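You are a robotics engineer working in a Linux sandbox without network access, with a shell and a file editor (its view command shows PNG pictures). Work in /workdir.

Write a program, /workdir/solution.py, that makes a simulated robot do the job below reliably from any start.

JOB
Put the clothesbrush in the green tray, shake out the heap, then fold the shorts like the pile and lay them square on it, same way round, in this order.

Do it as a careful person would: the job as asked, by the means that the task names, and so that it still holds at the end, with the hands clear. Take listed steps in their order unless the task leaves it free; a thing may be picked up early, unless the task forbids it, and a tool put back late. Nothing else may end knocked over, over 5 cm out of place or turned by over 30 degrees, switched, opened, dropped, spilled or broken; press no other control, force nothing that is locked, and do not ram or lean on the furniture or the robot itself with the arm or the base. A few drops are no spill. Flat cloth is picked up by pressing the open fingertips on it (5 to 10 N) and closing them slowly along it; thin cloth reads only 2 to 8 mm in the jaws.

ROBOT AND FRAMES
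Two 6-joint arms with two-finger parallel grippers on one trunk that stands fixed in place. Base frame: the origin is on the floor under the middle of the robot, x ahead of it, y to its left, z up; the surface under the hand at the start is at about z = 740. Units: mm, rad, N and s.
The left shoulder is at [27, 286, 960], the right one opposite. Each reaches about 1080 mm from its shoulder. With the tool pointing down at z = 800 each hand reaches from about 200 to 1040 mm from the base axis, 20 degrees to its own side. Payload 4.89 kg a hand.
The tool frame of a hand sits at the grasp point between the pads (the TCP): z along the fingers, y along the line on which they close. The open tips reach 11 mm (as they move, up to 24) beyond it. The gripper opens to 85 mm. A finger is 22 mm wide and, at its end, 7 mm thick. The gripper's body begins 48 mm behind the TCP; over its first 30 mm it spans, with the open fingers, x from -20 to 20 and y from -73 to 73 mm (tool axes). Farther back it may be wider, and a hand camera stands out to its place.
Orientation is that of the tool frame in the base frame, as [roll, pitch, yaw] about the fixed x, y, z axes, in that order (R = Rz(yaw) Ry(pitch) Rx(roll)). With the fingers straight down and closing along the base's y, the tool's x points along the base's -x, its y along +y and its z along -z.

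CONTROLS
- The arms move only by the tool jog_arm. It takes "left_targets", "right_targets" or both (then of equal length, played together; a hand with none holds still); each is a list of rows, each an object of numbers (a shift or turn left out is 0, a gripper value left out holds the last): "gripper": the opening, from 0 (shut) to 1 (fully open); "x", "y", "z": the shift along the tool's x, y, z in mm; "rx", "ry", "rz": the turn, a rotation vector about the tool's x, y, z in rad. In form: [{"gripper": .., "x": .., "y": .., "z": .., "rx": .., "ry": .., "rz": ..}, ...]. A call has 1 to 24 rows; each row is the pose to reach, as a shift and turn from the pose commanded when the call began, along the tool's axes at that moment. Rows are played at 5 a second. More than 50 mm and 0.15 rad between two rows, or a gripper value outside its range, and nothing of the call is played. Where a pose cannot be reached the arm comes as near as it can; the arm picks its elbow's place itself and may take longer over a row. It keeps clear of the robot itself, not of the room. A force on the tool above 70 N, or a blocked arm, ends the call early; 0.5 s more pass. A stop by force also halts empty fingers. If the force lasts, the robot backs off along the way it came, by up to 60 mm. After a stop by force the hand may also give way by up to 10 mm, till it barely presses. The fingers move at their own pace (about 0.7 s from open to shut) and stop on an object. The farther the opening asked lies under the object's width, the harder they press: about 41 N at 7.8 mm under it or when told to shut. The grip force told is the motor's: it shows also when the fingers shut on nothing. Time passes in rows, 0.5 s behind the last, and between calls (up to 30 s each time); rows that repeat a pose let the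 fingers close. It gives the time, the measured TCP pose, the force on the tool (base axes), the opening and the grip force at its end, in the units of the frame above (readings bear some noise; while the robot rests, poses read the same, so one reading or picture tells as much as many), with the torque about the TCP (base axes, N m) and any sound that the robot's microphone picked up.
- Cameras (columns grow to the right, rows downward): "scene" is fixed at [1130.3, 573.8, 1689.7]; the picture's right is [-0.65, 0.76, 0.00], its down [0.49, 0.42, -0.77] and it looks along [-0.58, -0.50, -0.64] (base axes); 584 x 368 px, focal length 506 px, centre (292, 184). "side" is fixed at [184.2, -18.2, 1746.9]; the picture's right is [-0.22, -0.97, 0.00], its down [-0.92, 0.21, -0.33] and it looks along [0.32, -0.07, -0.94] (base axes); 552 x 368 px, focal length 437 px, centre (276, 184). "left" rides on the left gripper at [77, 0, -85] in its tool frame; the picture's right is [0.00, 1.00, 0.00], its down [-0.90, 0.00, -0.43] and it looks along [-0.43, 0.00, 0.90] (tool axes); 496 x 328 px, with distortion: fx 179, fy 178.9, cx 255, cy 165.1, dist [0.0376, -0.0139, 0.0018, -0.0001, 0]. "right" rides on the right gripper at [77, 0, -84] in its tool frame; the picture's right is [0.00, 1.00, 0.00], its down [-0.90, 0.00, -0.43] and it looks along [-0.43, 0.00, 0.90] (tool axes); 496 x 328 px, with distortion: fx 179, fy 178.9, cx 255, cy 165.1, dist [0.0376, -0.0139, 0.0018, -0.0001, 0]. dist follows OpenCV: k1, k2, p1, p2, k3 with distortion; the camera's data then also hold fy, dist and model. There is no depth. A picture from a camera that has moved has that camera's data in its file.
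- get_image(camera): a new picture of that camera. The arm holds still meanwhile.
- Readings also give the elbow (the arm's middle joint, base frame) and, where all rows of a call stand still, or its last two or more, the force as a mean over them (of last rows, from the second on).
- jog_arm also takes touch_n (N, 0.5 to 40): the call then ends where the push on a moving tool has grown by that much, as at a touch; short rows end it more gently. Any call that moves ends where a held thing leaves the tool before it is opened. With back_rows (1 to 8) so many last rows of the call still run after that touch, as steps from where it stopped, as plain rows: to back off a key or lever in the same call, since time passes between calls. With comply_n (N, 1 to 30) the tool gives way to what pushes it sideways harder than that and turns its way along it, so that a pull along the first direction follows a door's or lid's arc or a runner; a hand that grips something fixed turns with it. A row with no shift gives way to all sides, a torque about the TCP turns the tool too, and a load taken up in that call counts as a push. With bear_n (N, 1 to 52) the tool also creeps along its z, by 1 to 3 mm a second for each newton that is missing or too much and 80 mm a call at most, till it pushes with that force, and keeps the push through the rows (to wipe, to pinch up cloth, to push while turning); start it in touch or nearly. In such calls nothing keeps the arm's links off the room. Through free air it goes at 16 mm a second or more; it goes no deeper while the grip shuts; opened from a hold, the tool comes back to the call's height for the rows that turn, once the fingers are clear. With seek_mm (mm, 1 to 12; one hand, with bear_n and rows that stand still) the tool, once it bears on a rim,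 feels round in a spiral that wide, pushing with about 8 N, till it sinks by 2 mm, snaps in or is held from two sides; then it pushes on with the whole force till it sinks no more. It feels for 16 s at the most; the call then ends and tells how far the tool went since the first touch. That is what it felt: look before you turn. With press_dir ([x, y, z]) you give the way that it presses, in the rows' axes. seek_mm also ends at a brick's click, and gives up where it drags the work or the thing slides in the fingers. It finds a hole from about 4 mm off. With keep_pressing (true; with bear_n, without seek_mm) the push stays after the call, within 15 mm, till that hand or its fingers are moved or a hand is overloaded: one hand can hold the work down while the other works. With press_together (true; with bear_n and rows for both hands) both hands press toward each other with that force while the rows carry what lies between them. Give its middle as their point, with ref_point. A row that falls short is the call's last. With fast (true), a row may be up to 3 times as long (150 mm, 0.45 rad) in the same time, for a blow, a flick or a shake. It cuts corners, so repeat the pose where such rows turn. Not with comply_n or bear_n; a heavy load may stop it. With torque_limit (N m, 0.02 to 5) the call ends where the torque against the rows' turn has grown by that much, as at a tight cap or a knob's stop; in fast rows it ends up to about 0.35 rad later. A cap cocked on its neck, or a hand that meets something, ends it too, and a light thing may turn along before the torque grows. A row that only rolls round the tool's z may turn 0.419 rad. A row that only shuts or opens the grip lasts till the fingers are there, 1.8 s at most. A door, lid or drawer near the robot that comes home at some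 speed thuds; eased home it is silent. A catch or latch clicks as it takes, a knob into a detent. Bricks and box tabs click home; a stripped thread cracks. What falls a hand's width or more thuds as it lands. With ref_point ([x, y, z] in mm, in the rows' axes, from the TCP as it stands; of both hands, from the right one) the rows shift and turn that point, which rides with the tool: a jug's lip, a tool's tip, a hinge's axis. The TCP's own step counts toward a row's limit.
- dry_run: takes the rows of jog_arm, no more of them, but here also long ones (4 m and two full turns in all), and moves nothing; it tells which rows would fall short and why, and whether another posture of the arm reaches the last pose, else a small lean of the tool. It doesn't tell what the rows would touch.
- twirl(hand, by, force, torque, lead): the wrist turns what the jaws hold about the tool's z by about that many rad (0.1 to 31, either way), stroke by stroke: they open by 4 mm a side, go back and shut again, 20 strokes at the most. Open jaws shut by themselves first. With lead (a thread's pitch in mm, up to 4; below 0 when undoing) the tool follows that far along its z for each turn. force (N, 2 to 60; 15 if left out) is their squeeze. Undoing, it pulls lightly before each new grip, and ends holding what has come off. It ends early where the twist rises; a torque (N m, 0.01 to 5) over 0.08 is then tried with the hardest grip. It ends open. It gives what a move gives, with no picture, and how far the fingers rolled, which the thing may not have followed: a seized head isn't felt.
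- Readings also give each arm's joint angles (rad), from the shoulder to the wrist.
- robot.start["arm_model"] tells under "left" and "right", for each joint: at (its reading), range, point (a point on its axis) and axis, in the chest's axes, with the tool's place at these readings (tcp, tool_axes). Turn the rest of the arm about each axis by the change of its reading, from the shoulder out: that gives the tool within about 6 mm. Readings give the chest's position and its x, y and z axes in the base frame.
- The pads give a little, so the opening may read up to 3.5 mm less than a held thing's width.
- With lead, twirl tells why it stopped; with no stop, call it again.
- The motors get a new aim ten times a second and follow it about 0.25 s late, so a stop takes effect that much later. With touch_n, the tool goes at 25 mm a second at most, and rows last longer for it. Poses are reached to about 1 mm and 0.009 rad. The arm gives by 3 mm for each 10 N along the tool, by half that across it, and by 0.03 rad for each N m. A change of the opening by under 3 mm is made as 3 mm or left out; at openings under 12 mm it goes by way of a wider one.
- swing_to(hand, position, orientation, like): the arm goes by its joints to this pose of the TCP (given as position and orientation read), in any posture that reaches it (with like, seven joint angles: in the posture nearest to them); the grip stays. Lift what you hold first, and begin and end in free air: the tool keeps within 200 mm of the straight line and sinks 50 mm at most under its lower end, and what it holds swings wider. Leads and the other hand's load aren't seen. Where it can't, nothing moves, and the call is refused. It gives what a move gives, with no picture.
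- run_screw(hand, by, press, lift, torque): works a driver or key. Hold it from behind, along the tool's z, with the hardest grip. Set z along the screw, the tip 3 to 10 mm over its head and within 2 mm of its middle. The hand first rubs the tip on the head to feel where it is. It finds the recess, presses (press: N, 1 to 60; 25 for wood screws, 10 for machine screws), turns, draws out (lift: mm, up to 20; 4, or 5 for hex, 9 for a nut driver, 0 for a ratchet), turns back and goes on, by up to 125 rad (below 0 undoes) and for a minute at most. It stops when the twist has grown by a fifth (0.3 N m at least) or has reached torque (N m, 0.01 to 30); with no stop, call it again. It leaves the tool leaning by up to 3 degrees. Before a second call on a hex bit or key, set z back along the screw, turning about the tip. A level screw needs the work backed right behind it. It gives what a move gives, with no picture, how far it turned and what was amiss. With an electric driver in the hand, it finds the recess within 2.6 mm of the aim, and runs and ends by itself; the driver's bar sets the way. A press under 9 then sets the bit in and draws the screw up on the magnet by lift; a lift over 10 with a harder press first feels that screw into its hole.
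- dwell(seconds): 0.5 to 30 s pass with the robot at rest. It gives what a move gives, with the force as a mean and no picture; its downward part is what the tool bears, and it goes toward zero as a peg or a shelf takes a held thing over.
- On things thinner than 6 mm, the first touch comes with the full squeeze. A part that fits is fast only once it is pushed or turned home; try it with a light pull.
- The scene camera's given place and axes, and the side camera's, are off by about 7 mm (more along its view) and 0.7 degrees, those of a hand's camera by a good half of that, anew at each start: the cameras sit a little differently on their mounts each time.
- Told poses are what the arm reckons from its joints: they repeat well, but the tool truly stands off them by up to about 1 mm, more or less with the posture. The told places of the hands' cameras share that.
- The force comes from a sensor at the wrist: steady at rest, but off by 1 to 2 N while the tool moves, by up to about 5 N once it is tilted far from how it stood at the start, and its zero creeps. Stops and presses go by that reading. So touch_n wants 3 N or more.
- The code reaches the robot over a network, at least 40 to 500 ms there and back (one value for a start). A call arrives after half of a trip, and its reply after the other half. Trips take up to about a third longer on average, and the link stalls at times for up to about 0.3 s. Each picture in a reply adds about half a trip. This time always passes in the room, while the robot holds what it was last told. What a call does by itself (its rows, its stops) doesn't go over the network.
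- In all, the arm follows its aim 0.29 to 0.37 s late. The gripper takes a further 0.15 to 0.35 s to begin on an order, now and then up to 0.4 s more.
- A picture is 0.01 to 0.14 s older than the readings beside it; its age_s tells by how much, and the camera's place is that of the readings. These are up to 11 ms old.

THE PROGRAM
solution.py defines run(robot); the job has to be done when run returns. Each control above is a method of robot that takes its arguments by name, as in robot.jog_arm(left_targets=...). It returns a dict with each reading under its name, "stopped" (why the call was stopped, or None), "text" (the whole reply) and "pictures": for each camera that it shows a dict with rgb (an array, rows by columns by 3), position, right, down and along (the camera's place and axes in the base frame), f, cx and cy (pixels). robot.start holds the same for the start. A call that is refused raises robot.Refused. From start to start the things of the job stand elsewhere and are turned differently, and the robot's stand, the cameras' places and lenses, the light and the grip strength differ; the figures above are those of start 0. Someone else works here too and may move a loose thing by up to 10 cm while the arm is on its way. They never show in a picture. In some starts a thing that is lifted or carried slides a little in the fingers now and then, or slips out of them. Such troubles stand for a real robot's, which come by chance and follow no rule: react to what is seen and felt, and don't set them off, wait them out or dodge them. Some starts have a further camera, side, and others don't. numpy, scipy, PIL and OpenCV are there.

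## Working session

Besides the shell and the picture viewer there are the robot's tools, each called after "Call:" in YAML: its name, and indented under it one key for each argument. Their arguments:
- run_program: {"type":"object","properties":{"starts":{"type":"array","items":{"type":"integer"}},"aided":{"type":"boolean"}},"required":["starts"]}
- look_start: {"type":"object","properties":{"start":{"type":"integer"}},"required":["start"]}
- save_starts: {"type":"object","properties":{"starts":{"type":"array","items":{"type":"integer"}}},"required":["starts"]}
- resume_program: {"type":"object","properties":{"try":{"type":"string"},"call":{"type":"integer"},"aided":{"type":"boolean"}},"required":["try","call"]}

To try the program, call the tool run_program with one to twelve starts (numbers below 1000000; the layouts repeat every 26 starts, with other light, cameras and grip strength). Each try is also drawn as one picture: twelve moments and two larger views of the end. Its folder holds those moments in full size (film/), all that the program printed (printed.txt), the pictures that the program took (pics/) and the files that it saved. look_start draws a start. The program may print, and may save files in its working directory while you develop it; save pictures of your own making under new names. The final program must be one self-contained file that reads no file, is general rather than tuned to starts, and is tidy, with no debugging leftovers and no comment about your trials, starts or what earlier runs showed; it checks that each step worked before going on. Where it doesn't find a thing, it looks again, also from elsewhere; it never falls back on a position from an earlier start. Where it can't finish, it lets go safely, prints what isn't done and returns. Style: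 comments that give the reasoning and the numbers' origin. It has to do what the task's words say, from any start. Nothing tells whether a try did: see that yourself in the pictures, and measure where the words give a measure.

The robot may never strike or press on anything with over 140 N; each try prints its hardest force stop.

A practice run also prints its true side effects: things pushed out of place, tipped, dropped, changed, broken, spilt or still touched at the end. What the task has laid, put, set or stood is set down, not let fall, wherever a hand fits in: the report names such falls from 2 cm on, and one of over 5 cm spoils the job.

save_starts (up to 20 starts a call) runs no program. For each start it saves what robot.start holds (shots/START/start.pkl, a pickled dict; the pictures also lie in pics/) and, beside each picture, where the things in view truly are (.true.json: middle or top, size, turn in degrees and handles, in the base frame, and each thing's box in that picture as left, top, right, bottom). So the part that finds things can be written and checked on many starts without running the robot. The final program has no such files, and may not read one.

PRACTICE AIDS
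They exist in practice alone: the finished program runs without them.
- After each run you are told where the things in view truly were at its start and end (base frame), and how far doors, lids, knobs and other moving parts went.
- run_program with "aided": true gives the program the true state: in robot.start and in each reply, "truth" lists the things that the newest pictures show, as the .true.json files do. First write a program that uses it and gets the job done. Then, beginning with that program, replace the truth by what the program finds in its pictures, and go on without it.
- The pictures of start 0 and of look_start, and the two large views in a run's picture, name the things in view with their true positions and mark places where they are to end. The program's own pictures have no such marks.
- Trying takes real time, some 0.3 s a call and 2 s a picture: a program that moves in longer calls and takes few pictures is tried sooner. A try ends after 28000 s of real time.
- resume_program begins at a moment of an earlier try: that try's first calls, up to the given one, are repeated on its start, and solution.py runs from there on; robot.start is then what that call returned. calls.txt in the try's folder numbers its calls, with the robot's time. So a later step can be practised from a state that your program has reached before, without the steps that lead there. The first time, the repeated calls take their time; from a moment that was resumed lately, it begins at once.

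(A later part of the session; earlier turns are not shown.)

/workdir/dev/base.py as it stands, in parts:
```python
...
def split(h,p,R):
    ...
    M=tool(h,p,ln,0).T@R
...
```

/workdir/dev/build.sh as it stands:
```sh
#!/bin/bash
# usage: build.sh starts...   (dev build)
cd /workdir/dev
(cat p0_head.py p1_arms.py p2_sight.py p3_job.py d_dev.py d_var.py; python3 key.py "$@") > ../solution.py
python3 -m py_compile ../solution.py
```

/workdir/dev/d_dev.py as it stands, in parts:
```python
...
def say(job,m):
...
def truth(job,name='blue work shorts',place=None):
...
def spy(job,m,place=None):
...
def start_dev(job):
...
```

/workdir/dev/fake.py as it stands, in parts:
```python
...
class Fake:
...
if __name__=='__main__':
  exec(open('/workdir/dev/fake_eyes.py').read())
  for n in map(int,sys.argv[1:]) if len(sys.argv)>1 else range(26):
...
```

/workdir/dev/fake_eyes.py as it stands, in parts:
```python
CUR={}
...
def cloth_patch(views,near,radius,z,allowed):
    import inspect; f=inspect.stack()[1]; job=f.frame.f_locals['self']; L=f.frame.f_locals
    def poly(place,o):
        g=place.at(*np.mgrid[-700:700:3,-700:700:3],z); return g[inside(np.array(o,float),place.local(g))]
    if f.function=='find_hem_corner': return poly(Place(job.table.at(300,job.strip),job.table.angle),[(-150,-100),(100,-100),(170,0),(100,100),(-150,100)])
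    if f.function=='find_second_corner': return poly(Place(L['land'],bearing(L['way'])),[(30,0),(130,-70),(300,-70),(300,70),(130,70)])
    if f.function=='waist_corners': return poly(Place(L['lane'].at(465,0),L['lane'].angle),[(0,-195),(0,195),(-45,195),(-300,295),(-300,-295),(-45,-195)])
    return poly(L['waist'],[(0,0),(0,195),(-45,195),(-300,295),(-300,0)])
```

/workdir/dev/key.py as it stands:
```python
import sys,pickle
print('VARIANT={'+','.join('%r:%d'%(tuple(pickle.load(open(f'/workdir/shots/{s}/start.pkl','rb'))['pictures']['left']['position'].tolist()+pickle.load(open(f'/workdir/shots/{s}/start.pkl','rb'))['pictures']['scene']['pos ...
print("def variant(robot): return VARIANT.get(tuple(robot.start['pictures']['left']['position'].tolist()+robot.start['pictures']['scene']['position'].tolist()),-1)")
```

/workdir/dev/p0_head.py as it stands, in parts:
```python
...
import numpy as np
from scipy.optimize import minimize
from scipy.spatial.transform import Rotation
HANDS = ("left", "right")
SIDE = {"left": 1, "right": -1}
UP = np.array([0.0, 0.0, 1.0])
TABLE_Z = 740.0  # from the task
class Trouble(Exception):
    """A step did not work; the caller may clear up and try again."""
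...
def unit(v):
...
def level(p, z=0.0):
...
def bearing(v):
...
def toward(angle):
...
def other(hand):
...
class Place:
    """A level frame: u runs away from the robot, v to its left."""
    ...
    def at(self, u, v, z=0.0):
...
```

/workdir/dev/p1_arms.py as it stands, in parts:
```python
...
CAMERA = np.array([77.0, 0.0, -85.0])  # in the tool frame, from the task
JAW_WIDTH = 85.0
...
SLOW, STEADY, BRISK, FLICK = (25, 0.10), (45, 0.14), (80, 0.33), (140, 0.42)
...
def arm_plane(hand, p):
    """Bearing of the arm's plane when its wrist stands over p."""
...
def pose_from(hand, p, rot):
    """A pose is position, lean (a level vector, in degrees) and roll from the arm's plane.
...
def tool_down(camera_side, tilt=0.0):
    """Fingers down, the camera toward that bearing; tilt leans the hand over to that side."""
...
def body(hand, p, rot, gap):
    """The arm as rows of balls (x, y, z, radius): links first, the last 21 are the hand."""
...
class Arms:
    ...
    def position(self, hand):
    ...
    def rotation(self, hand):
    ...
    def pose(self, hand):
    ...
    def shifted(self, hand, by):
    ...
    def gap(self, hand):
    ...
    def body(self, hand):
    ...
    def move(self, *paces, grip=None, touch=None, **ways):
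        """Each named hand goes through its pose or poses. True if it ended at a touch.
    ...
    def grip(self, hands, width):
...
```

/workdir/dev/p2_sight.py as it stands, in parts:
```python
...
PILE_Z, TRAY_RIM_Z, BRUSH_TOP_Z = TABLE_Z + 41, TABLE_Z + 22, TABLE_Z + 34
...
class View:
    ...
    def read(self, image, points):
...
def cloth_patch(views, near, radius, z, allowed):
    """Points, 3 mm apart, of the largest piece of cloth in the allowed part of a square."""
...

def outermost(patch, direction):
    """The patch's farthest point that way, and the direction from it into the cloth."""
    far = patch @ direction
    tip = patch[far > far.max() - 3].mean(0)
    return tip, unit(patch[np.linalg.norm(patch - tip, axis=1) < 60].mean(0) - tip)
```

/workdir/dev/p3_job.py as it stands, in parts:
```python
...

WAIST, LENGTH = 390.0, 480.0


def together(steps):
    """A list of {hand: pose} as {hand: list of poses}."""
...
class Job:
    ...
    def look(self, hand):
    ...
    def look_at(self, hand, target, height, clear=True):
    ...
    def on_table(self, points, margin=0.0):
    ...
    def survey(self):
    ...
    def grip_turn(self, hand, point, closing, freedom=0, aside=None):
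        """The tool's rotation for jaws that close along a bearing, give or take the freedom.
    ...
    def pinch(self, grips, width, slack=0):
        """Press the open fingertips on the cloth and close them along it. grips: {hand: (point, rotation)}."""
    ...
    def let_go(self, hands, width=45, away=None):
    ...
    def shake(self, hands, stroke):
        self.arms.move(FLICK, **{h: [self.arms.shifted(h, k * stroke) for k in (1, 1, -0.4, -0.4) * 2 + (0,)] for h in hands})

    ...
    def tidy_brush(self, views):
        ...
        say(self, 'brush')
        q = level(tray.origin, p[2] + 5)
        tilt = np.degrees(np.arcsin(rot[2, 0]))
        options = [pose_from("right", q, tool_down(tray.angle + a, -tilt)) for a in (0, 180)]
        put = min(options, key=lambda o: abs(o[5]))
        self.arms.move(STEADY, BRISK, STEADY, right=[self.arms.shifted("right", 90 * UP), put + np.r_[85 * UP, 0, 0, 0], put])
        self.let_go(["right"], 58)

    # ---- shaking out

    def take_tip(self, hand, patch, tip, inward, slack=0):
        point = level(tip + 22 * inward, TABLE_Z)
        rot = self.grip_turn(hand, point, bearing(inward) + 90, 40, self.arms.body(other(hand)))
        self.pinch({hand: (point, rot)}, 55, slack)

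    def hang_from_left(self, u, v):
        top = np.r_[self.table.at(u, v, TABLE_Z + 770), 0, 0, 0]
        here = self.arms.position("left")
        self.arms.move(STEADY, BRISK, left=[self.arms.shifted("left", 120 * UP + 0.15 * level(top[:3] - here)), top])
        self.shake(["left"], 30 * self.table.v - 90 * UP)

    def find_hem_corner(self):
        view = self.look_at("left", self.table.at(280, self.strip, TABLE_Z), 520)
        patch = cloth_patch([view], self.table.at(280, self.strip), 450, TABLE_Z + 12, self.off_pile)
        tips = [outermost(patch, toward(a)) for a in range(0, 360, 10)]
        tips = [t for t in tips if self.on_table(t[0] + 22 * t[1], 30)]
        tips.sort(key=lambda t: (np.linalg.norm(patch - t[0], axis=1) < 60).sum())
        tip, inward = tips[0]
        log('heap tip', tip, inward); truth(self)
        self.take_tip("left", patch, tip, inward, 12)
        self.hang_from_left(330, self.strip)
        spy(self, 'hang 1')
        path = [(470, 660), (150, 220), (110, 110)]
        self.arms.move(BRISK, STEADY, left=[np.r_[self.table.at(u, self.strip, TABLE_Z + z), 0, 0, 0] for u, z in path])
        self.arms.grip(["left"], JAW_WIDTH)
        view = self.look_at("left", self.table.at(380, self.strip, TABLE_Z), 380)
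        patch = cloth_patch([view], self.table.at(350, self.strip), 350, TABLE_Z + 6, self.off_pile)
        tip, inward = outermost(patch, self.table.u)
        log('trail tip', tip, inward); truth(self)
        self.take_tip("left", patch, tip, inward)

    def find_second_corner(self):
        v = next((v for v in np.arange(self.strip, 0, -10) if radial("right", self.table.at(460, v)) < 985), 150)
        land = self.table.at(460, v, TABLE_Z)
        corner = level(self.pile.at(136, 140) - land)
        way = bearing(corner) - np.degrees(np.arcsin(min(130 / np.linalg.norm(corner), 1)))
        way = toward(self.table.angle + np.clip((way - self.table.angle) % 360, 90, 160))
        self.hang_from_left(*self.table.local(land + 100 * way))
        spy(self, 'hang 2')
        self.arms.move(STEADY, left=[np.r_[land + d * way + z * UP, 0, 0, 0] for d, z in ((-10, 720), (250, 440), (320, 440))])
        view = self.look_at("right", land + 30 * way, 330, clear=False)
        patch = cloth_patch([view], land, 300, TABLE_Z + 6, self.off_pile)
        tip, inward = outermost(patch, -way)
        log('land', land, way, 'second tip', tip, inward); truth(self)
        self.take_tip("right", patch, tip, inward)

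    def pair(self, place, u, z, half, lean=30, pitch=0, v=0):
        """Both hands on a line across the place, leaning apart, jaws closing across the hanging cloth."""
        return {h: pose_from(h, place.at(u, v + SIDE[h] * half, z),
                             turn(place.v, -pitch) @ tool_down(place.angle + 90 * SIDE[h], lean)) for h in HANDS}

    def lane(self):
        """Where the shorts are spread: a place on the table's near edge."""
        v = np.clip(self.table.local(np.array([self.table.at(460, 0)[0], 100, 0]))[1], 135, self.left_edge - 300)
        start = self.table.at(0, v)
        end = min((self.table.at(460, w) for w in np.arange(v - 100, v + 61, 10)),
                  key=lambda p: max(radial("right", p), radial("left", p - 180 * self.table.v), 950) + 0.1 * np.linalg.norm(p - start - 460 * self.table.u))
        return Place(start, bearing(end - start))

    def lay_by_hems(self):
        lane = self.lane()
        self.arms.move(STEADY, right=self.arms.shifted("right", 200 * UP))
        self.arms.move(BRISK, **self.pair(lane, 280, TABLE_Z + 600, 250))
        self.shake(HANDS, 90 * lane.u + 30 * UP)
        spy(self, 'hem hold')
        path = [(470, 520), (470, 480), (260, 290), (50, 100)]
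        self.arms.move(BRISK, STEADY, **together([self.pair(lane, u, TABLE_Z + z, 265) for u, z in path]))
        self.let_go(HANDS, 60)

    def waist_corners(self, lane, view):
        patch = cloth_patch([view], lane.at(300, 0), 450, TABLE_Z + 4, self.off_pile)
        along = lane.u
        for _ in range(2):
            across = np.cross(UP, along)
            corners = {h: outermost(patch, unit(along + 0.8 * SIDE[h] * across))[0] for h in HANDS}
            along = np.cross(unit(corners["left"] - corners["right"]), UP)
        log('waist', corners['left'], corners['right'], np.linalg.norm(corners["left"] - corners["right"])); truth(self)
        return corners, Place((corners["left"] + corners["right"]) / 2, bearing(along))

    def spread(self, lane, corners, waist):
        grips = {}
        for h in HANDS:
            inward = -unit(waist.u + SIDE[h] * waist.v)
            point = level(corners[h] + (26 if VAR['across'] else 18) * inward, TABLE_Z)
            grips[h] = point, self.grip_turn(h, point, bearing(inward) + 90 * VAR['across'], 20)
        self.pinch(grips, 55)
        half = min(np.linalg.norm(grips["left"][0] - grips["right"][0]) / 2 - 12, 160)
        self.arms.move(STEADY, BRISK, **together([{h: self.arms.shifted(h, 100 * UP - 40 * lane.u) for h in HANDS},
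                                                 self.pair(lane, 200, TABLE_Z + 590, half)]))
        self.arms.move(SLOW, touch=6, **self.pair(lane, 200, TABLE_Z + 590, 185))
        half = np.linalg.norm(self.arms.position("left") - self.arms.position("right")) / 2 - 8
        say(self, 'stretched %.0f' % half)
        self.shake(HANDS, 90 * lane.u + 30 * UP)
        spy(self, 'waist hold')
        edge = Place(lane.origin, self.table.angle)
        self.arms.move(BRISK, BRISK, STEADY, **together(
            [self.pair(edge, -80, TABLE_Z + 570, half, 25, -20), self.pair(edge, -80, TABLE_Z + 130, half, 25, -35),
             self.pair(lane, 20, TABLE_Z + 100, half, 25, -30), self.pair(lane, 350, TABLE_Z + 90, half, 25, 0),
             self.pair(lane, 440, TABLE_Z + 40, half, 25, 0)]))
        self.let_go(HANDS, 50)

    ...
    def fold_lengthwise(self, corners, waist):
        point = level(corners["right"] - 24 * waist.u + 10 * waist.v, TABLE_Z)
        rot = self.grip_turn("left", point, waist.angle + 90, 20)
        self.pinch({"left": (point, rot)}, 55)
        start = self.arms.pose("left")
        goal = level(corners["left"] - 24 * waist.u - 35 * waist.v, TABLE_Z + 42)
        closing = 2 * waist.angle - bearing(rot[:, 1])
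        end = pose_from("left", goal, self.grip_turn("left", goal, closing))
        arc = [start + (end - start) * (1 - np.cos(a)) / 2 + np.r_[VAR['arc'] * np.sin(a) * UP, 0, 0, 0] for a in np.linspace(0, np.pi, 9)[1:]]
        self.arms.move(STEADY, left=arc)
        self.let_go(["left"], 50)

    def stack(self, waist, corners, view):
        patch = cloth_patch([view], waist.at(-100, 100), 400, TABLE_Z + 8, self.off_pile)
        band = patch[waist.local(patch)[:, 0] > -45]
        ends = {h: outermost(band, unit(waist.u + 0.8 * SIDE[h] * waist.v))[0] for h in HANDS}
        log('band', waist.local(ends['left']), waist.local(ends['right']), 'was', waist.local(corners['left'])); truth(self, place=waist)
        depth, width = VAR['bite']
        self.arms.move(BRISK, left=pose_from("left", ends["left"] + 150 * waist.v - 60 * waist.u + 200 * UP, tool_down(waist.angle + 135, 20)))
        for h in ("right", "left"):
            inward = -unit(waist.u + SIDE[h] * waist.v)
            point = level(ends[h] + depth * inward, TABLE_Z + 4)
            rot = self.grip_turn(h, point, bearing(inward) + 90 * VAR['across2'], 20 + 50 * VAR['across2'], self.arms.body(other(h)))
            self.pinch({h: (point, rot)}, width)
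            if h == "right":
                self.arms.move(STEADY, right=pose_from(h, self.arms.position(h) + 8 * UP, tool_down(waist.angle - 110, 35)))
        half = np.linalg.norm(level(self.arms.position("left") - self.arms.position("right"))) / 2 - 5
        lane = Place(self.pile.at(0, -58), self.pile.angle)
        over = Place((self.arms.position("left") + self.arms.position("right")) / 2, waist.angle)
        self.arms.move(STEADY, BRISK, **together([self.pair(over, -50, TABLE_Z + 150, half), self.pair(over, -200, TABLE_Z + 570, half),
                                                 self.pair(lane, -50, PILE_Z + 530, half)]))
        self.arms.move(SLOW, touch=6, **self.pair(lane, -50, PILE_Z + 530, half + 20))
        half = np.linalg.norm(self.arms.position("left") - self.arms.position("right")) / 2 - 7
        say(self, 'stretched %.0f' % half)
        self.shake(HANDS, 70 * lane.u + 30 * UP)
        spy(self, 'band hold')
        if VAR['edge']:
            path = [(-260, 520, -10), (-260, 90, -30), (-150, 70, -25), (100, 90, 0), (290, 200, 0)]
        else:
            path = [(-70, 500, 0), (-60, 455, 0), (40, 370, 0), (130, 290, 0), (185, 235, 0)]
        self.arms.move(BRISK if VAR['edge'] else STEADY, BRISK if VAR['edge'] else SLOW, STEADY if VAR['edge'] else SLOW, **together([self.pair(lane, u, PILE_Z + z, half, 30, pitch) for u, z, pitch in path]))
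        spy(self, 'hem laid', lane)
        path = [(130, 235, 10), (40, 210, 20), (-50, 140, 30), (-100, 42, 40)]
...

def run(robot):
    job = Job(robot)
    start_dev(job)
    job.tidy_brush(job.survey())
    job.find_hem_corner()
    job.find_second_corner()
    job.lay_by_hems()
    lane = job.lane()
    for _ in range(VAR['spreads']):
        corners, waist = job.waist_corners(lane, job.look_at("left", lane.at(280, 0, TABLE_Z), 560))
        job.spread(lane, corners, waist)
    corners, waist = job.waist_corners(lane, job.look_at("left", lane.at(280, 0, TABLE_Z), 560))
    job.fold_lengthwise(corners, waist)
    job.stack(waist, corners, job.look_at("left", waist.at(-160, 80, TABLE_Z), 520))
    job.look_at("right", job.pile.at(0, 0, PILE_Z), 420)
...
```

View /workdir/v/a.png

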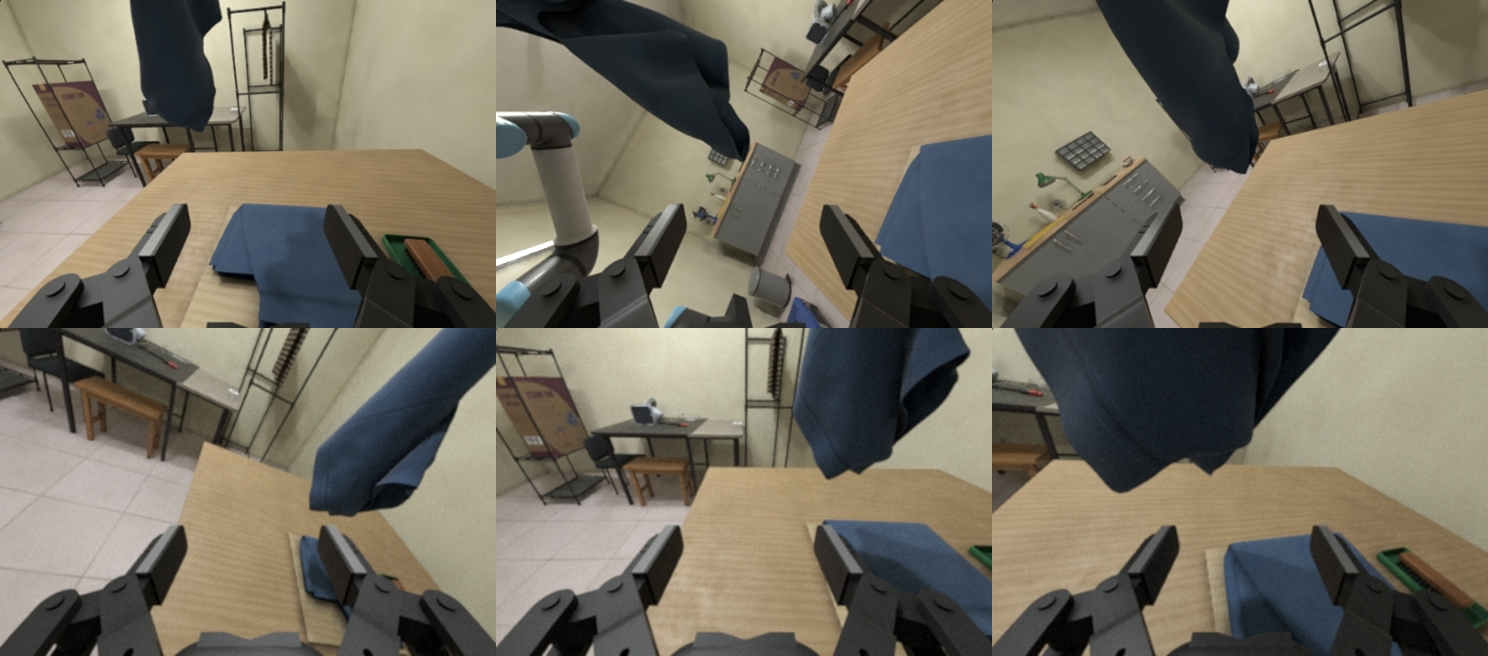

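```bash
cd /workdir/dev; cp p3_job.py old_p3_trail.py
python3 - <<'E'
s=open('p0_head.py').read()
s=s.replace("from scipy.optimize import minimize","from scipy import ndimage\nfrom scipy.optimize import minimize")
open('p0_head.py','w').write(s)
s=open('p2_sight.py').read()
s=s[:s.index("def outermost")]+'''def outermost(patch, direction):
    """The patch's farthest point that way, and the direction from it into the cloth."""
    far = patch @ direction
    away = np.linalg.norm(patch - patch[far.argmax()], axis=1)
    tip = patch[(far > far.max() - 3) & (away < 20)].mean(0)
    return tip, unit(patch[away < 60].mean(0) - tip)


def lowest_tip(views, place, depths):
    """Carve away what any view shows to be air under a holding hand; the tip of what is left.

    Gives the height of the tip and the middle of the cloth just above it.
    """
    u, v, z = np.meshgrid(depths, np.arange(-200.0, 201, 4), np.arange(880.0, 1500, 3), indexing="ij")
    points = place.at(u, v) + z[..., None] * UP
    solid, witnesses = True, 0
    for view in views:
        seen = view.read(view.clear, points) > 0.99
        solid &= ~seen | (view.read(view.maps["cloth"], points) > 0.75)  # grey things reach 0.6
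        witnesses += seen
    labels, count = ndimage.label(solid & (witnesses >= min(len(views), 2)))
    sizes = np.bincount(labels.ravel())[1:]
    if count == 0 or sizes.max() < 150:
        raise Trouble("nothing is seen to hang from the hand")
    cloth = points[labels == 1 + sizes.argmax()]
    bottom = cloth[:, 2].min()
    tip = cloth[cloth[:, 2].argmin()]
    for _ in range(2):
        tip = cloth[(cloth[:, 2] < bottom + 14) & (np.linalg.norm(cloth - tip, axis=1) < 40)].mean(0)
    return level(tip, bottom)
'''
open('p2_sight.py','w').write(s)

s=open('p3_job.py').read()
a=s.index("    # ---- shaking out"); b=s.index("    def pair(")
s=s[:a]+'''    # ---- shaking out

    def pick_up_heap(self):
        view = self.look_at("left", self.table.at(280, self.strip, TABLE_Z), 520)
        patch = cloth_patch([view], self.table.at(280, self.strip), 450, TABLE_Z + 12, self.off_pile)
        tips = [outermost(patch, toward(a)) for a in range(0, 360, 10)]
        tips = [t for t in tips if self.on_table(t[0] + 45 * t[1], 40)]
        tip, inward = min(tips, key=lambda t: (np.linalg.norm(patch - t[0], axis=1) < 80).sum())
        log('heap tip', tip, inward); truth(self)
        point = level(tip + 45 * inward, TABLE_Z)
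        rot = self.grip_turn("left", point, bearing(inward), 90, self.arms.body("right"))
        self.pinch({"left": (point, rot)}, 60, 40)
        rise = [self.arms.shifted("left", 150 * UP + 0.15 * level(patch.mean(0) - point)),
                np.r_[level(patch.mean(0), 1300), 40, 0, -80], self.wheel("left", 180)]
        self.arms.move(STEADY, BRISK, left=rise, right=[self.arms.pose("right"), self.watch("right", 0, 1020, 330)])
        self.shake(["left"], -110 * UP)

    def wheel(self, hand, angle, radius=0.0, hub=None):
        """A level hand on an upright wheel across the robot's front: 0 is its bottom, 180 its top."""
        a = np.radians(angle)
        p = level(HIGH, HIGH[2] if hub is None else hub) + radius * np.array([0, SIDE[hand] * np.sin(a), -np.cos(a)])
        ahead = toward(arm_plane(hand, p))
        return np.r_[p, np.interp(angle, [0, 90, 180], [85, 70, 92]) * ahead[:2], -SIDE[hand] * min(angle, 150)]

    def watch(self, hand, swing, z, distance):
        """The hand's camera at height z, looking level at what hangs from the other hand."""
        way = arm_plane(hand, HIGH) + swing
        rot = tool_down(way + 180, 70)
        return pose_from(hand, level(HIGH, z) - distance * toward(way) - rot @ CAMERA, rot)

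    def hanging_tip(self, hand):
        """Where the lowest tip of the shorts comes to rest under the other hand."""
        plumb = Place(HIGH, arm_plane(hand, HIGH))
        tip = lowest_tip([self.look(hand)], plumb, [0.0])
        self.arms.move(BRISK, **{hand: self.watch(hand, -SWING, tip[2], 310)})
        across = Place(HIGH, plumb.angle - SWING)
        for _ in range(8):
            view = self.look(hand)
            last, tip = tip, lowest_tip([view], across, [0.0])
            log('  settle', self.arms.now['t'], tip, low(self))
            if np.linalg.norm(tip - last) < 4:
                break
            self.arms.now = self.robot.dwell(seconds=0.7)
        views = [view]
        for swing in (SWING, 0):
            self.arms.move(BRISK, **{hand: self.watch(hand, swing, tip[2], 310)})
            views.append(self.look(hand))
        tip = lowest_tip(views, plumb, np.arange(-180.0, 181, 4))
        log('  tip', self.arms.now['t'], tip, low(self)); truth(self)
        return tip

    def take_lowest(self, hand):
        """Grip the lowest tip of what hangs from the other hand; how far below that it is."""
        for _ in range(3):
            tip = self.hanging_tip(hand)
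            way = arm_plane(hand, tip)
            rot = tool_down(way + 180, 88)
            point = tip + 15 * UP + 3 * toward(way)
            self.arms.move(BRISK, STEADY, **{hand: [pose_from(hand, point - d * toward(way), rot) for d in (120, 0)]})
            self.arms.grip([hand], 0)
            say(self, 'took ' + hand)
            if self.arms.gap(hand) > 0.5:
                return np.linalg.norm(self.arms.position(other(hand)) - point)
            self.arms.grip([hand], JAW_WIDTH)
            self.arms.move(STEADY, BRISK, **{hand: [self.arms.shifted(hand, -100 * toward(way)), self.watch(hand, 0, tip[2], 330)]})
        raise Trouble("the hanging tip was missed")

    def turn_wheel(self, taker, span, angles):
        hub = np.interp(angles, [0, 90, 180], [HIGH[2] - span / 2, 1390, HIGH[2] - span / 2])
        self.arms.move(BRISK, **together([{h: self.wheel(h, a if h == taker else 180 - a, 0.42 * span, z) for h in HANDS}
                                          for a, z in zip(angles, hub)]))

    def find_hem_corners(self):
        self.pick_up_heap()
        taker = "right"
        for count in range(5):
            span = self.take_lowest(taker)
            log('span', span)
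            if span > 640 and count > 0:
                self.turn_wheel(taker, span, [20, 55, 90])
                return
            self.turn_wheel(taker, span, [20, 55, 90, 120, 145])
            holder, taker = taker, other(taker)
            self.arms.grip([taker], JAW_WIDTH)
            self.arms.move(BRISK, **{holder: self.wheel(holder, 180),
                                     taker: [self.arms.shifted(taker, -90 * self.arms.rotation(taker)[:, 2]), self.watch(taker, 0, 1020, 330)]})
            if count > 0:
                self.shake([holder], -110 * UP)
        raise Trouble("the hem's corners were not found")

'''+s[b:]
s=s.replace("WAIST, LENGTH = 390.0, 480.0","WAIST, LENGTH = 390.0, 480.0\nHIGH = np.array([720.0, 0.0, 1660.0])\nSWING = 24")
a=s.index("    def lay_by_hems"); b=s.index("    def waist_corners")
s=s[:a]+'''    def lay_by_hems(self):
        lane = self.lane()
        self.arms.move(BRISK, **self.pair(lane, 300, TABLE_Z + 600, 275))
        self.shake(HANDS, 90 * lane.u + 30 * UP)
        spy(self, 'hem hold')
        path = [(500, 540), (505, 470), (300, 270), (110, 90)]
        self.arms.move(BRISK, STEADY, **together([self.pair(lane, u, TABLE_Z + z, VAR['half']) for u, z in path]))
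        self.let_go(HANDS, 60)

    def corner_grip(self, hand, corner, waist, side, style, z=TABLE_Z, aside=None):
        du, dv, closing, width = style
        point = level(corner - du * waist.u - side * dv * waist.v, z)
        return point, self.grip_turn(hand, point, waist.angle + side * closing, 20, aside)

'''+s[b:]
a=s.index("        grips = {}\n        for h in HANDS:\n            inward"); b=s.index("        half = min(np.linalg.norm(grips")
s=s[:a]+'''        grips = {h: self.corner_grip(h, corners[h], waist, SIDE[h], VAR['single']) for h in HANDS}
        self.pinch(grips, VAR['single'][3])
'''+s[b:]
a=s.index("        point = level(corners[\"right\"] - 24"); b=s.index("        start = self.arms.pose(\"left\")")
s=s[:a]+'''        point, rot = self.corner_grip("left", corners["right"], waist, -1, VAR['fold'])
        self.pinch({"left": (point, rot)}, VAR['fold'][3])
'''+s[b:]
s=s.replace('''goal = level(corners["left"] - 24 * waist.u - 35 * waist.v, TABLE_Z + 42)''','''goal = level(corners["left"] - VAR['fold'][0] * waist.u - (VAR['fold'][1] + 18) * waist.v, TABLE_Z + 42)''')
a=s.index("        depth, width = VAR['bite']"); b=s.index("        half = np.linalg.norm(level(self.arms.position")
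s=s[:a]+'''        self.arms.move(BRISK, left=pose_from("left", ends["left"] + 150 * waist.v - 60 * waist.u + 200 * UP, tool_down(waist.angle + 135, 20)))
        for h in ("right", "left"):
            self.pinch({h: self.corner_grip(h, ends[h], waist, SIDE[h], VAR['double'], TABLE_Z + 4, self.arms.body(other(h)))}, VAR['double'][3])
            if h == "right":
                self.arms.move(STEADY, right=pose_from(h, self.arms.position(h) + 8 * UP, tool_down(waist.angle - 110, 35)))
'''+s[b:]
a=s.index("def run(robot)")
s=s[:a]+'''def run(robot):
    job = Job(robot)
    start_dev(job)
    try:
        script(job)
    except Exception:
        import traceback
        log(traceback.format_exc())
'''
open('p3_job.py','w').write(s)
E
cat > d_var.py <<'E'
def variants(k):
    return dict(single=[(36,18,0,50),(20,18,0,60),(32,32,45,55),(18,38,90,50)][k%4], fold=[(36,18,0,50),(32,32,45,55),(18,38,90,50)][k%3],
                double=[(42,20,0,60),(36,36,45,62)][k//2%2], edge=k%6!=5, arc=130, half=(265,285)[k//4%2])
def script(job):
    job.tidy_brush(job.survey())
    job.find_hem_corners()
    job.lay_by_hems()
    lane = job.lane()
    corners, waist = job.waist_corners(lane, job.look_at("left", lane.at(280, 0, TABLE_Z), 560))
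    job.spread(lane, corners, waist)
    corners, waist = job.waist_corners(lane, job.look_at("left", lane.at(280, 0, TABLE_Z), 560))
    job.fold_lengthwise(corners, waist)
    job.stack(waist, corners, job.look_at("left", waist.at(-160, 80, TABLE_Z), 520))
    job.look_at("right", job.pile.at(0, 0, PILE_Z), 420)
    truth(job, place=job.pile); spy(job, 'end', job.pile)
E
cat >> d_dev.py <<'E'
def low(job):
    T=LAST.get('truth') or []
    for t in T if isinstance(T,list) else T['things']:
        if 'own_corners' in t:
            C=np.array(t['own_corners']); i=C[:,2].argmin(); return 'true %d %s'%(i,C[i].tolist())
E
python3 - <<'E'
s=open('/workdir/dev/fake_eyes.py').read()
s=s.replace("f.function=='find_hem_corner'","f.function=='pick_up_heap'")
s+='''
def lowest_tip(views,place,depths):
    if len(depths)>1: CUR['k']+=1
    rng=np.random.default_rng(CUR['n']*10+CUR['k']); k=CUR['k']-(len(depths)>1)
    return np.r_[HIGH[:2]+rng.uniform(-70,70,2),HIGH[2]-(rng.uniform(330,700) if k==0 else 710)]
Fake.dwell=lambda s,seconds:s.now
_log=log
def log(*a):
    if isinstance(a[0],str) and a[0].startswith('Traceback'): print([l.strip()[-50:] for l in a[0].split('\\n') if ', in ' in l][2:],a[0].split('\\n')[-2])
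'''
open('/workdir/dev/fake_eyes.py','w').write(s)
E
./build.sh 0 1 2; time python3 fake.py 0 2 7 8 10 17
```

```text
['File "<string>", line 656, in find_hem_corners', 'File "<string>", line 598, in pick_up_heap', 'File "<string>", line 559, in shake', 'File "<string>", line 223, in move', 'File "<string>", line 198, in path', 'File "<string>", line 158, in within_reach'] Trouble: the left hand cannot reach [ 720.   -0. 1704.]
0 t=25 room=316 [array([ 541.,  232., 1114.]), array([ 680., -198., 1087.])] [] 
['File "<string>", line 656, in find_hem_corners', 'File "<string>", line 598, in pick_up_heap', 'File "<string>", line 559, in shake', 'File "<string>", line 223, in move', 'File "<string>", line 198, in path', 'File "<string>", line 158, in within_reach'] Trouble: the left hand cannot reach [ 720.   -0. 1704.]
2 t=26 room=332 [array([ 725.,   -7., 1663.]), array([ 503.,  -42., 1061.])] [] 
['File "<string>", line 656, in find_hem_corners', 'File "<string>", line 598, in pick_up_heap', 'File "<string>", line 559, in shake', 'File "<string>", line 223, in move', 'File "<string>", line 198, in path', 'File "<string>", line 158, in within_reach'] Trouble: the left hand cannot reach [ 720.   -0. 1704.]
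7 t=26 room=332 [array([ 725.,   -7., 1663.]), array([ 503.,  -42., 1061.])] [] 
['File "<string>", line 656, in find_hem_corners', 'File "<string>", line 598, in pick_up_heap', 'File "<string>", line 559, in shake', 'File "<string>", line 223, in move', 'File "<string>", line 198, in path', 'File "<string>", line 158, in within_reach'] Trouble: the left hand cannot reach [ 720.   -0. 1704.]
8 t=25 room=262 [array([ 511.,  389., 1043.]), array([ 582.,   -7., 1061.])] [] 
['File "<string>", line 656, in find_hem_corners', 'File "<string>", line 598, in pick_up_heap', 'File "<string>", line 559, in shake', 'File "<string>", line 223, in move', 'File "<string>", line 198, in path', 'File "<string>", line 158, in within_reach'] Trouble: the left hand cannot reach [ 720.   -0. 1704.]
10 t=26 room=332 [array([ 725.,   -7., 1663.]), array([ 503.,  -42., 1061.])] [] 
['File "<string>", line 656, in find_hem_corners', 'File "<string>", line 598, in pick_up_heap', 'File "<string>", line 559, in shake', 'File "<string>", line 223, in move', 'File "<string>", line 198, in path', 'File "<string>", line 158, in within_reach'] Trouble: the left hand cannot reach [ 720.   -0. 1704.]
17 t=25 room=332 [array([ 725.,   -7., 1663.]), array([ 503.,  -42., 1061.])] [] 
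real	0m3.948s
user	0m3.856s
sys	0m0.144s
```

```bash
cd /workdir/dev; sed -i 's/for k in (1, 1, -0.4, -0.4) \* 2 + (0,)\]/for k in (1, 1, 0, 0, 1, 1, 0)]/; s/self.shake(HANDS, 90 \* lane.u + 30 \* UP)/self.shake(HANDS, 120 * lane.u + 40 * UP)/; s/self.shake(HANDS, 70 \* lane.u + 30 \* UP)/self.shake(HANDS, 90 * lane.u + 40 * UP)/' p3_job.py
sed -i "s/\[l.strip()\[-50:\] for l in a\[0\].split('\\\\n') if ', in ' in l\]/[l.split(', in ')[1] for l in a[0].split('\\\\n') if ', in ' in l]/" fake_eyes.py
./build.sh 0 1 2; time python3 fake.py
```

```text
0 t=138 room=86 [array([ 725.,   -7., 1663.]), array([ 524.,   49., 1355.])] [] 
1 t=137 room=106 [array([ 481.,   74., 1304.]), array([ 470.,  -58., 1304.])] [] 
2 t=141 room=63 [array([882., 271., 769.]), array([866., 132., 770.])] [] 
3 t=139 room=63 [array([750., 282., 769.]), array([721., 146., 770.])] [] 
4 t=139 room=105 [array([ 539.,    6., 1304.]), array([ 530., -126., 1303.])] [] 
5 t=137 room=106 [array([ 578.,   51., 1304.]), array([ 571.,  -81., 1304.])] [] 
6 t=142 room=63 [array([864., 272., 769.]), array([824., 138., 770.])] [] 
7 t=140 room=63 [array([920., 270., 769.]), array([874., 138., 770.])] [] 
8 t=145 room=56 [array([685., 364., 769.]), array([715., 220., 770.])] [] 
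9 t=138 room=105 [array([ 678.,  260., 1303.]), array([ 665.,  128., 1303.])] [] 
['fold_lengthwise', 'corner_grip', 'grip_turn'] Trouble: the left hand cannot grip at [893. -72. 740.]
10 t=91 room=108 [array([ 725.,   -7., 1663.]), array([ 524.,   49., 1264.])] [] 
11 t=137 room=63 [array([800., 282., 769.]), array([771., 146., 770.])] [] 
12 t=140 room=105 [array([ 484.,   68., 1304.]), array([ 479.,  -65., 1303.])] [] 
13 t=138 room=106 [array([ 585.,   63., 1304.]), array([ 574.,  -69., 1303.])] [] 
14 t=140 room=63 [array([750., 232., 769.]), array([721.,  96., 770.])] [] 
15 t=141 room=63 [array([864., 277., 769.]), array([824., 143., 770.])] [] 
16 t=139 room=106 [array([ 577.,   21., 1304.]), array([ 576., -112., 1303.])] [] 
17 t=135 room=105 [array([ 678.,  260., 1303.]), array([ 665.,  128., 1303.])] [] 
['tidy_brush', 'grip_turn'] Trouble: the right hand cannot grip at [836. 109. 769.]
18 t=4 room=346 [array([ 355.,  509., 1172.]), array([822., 154., 918.])] [] 
19 t=139 room=63 [array([750., 282., 769.]), array([721., 146., 770.])] [] 
20 t=138 room=83 [array([ 725.,   -7., 1663.]), array([ 524.,   49., 1359.])] [] 
21 t=138 room=106 [array([ 521.,   52., 1304.]), array([ 510.,  -80., 1304.])] [] 
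22 t=139 room=63 [array([800., 282., 769.]), array([771., 146., 770.])] [] 
23 t=138 room=63 [array([854., 272., 769.]), array([822., 137., 770.])] [] 
24 t=138 room=65 [array([ 231., -195.,  934.]), array([ 232., -354.,  939.])] [] 
25 t=145 room=56 [array([685., 294., 769.]), array([715., 150., 770.])] [] 
real	0m56.306s
user	0m55.915s
sys	0m0.512s
```

```bash
cd /workdir/dev; ./build.sh 0 2 3 5 7 8 9 11 14 17 20 22
```

```text
(no output)
```

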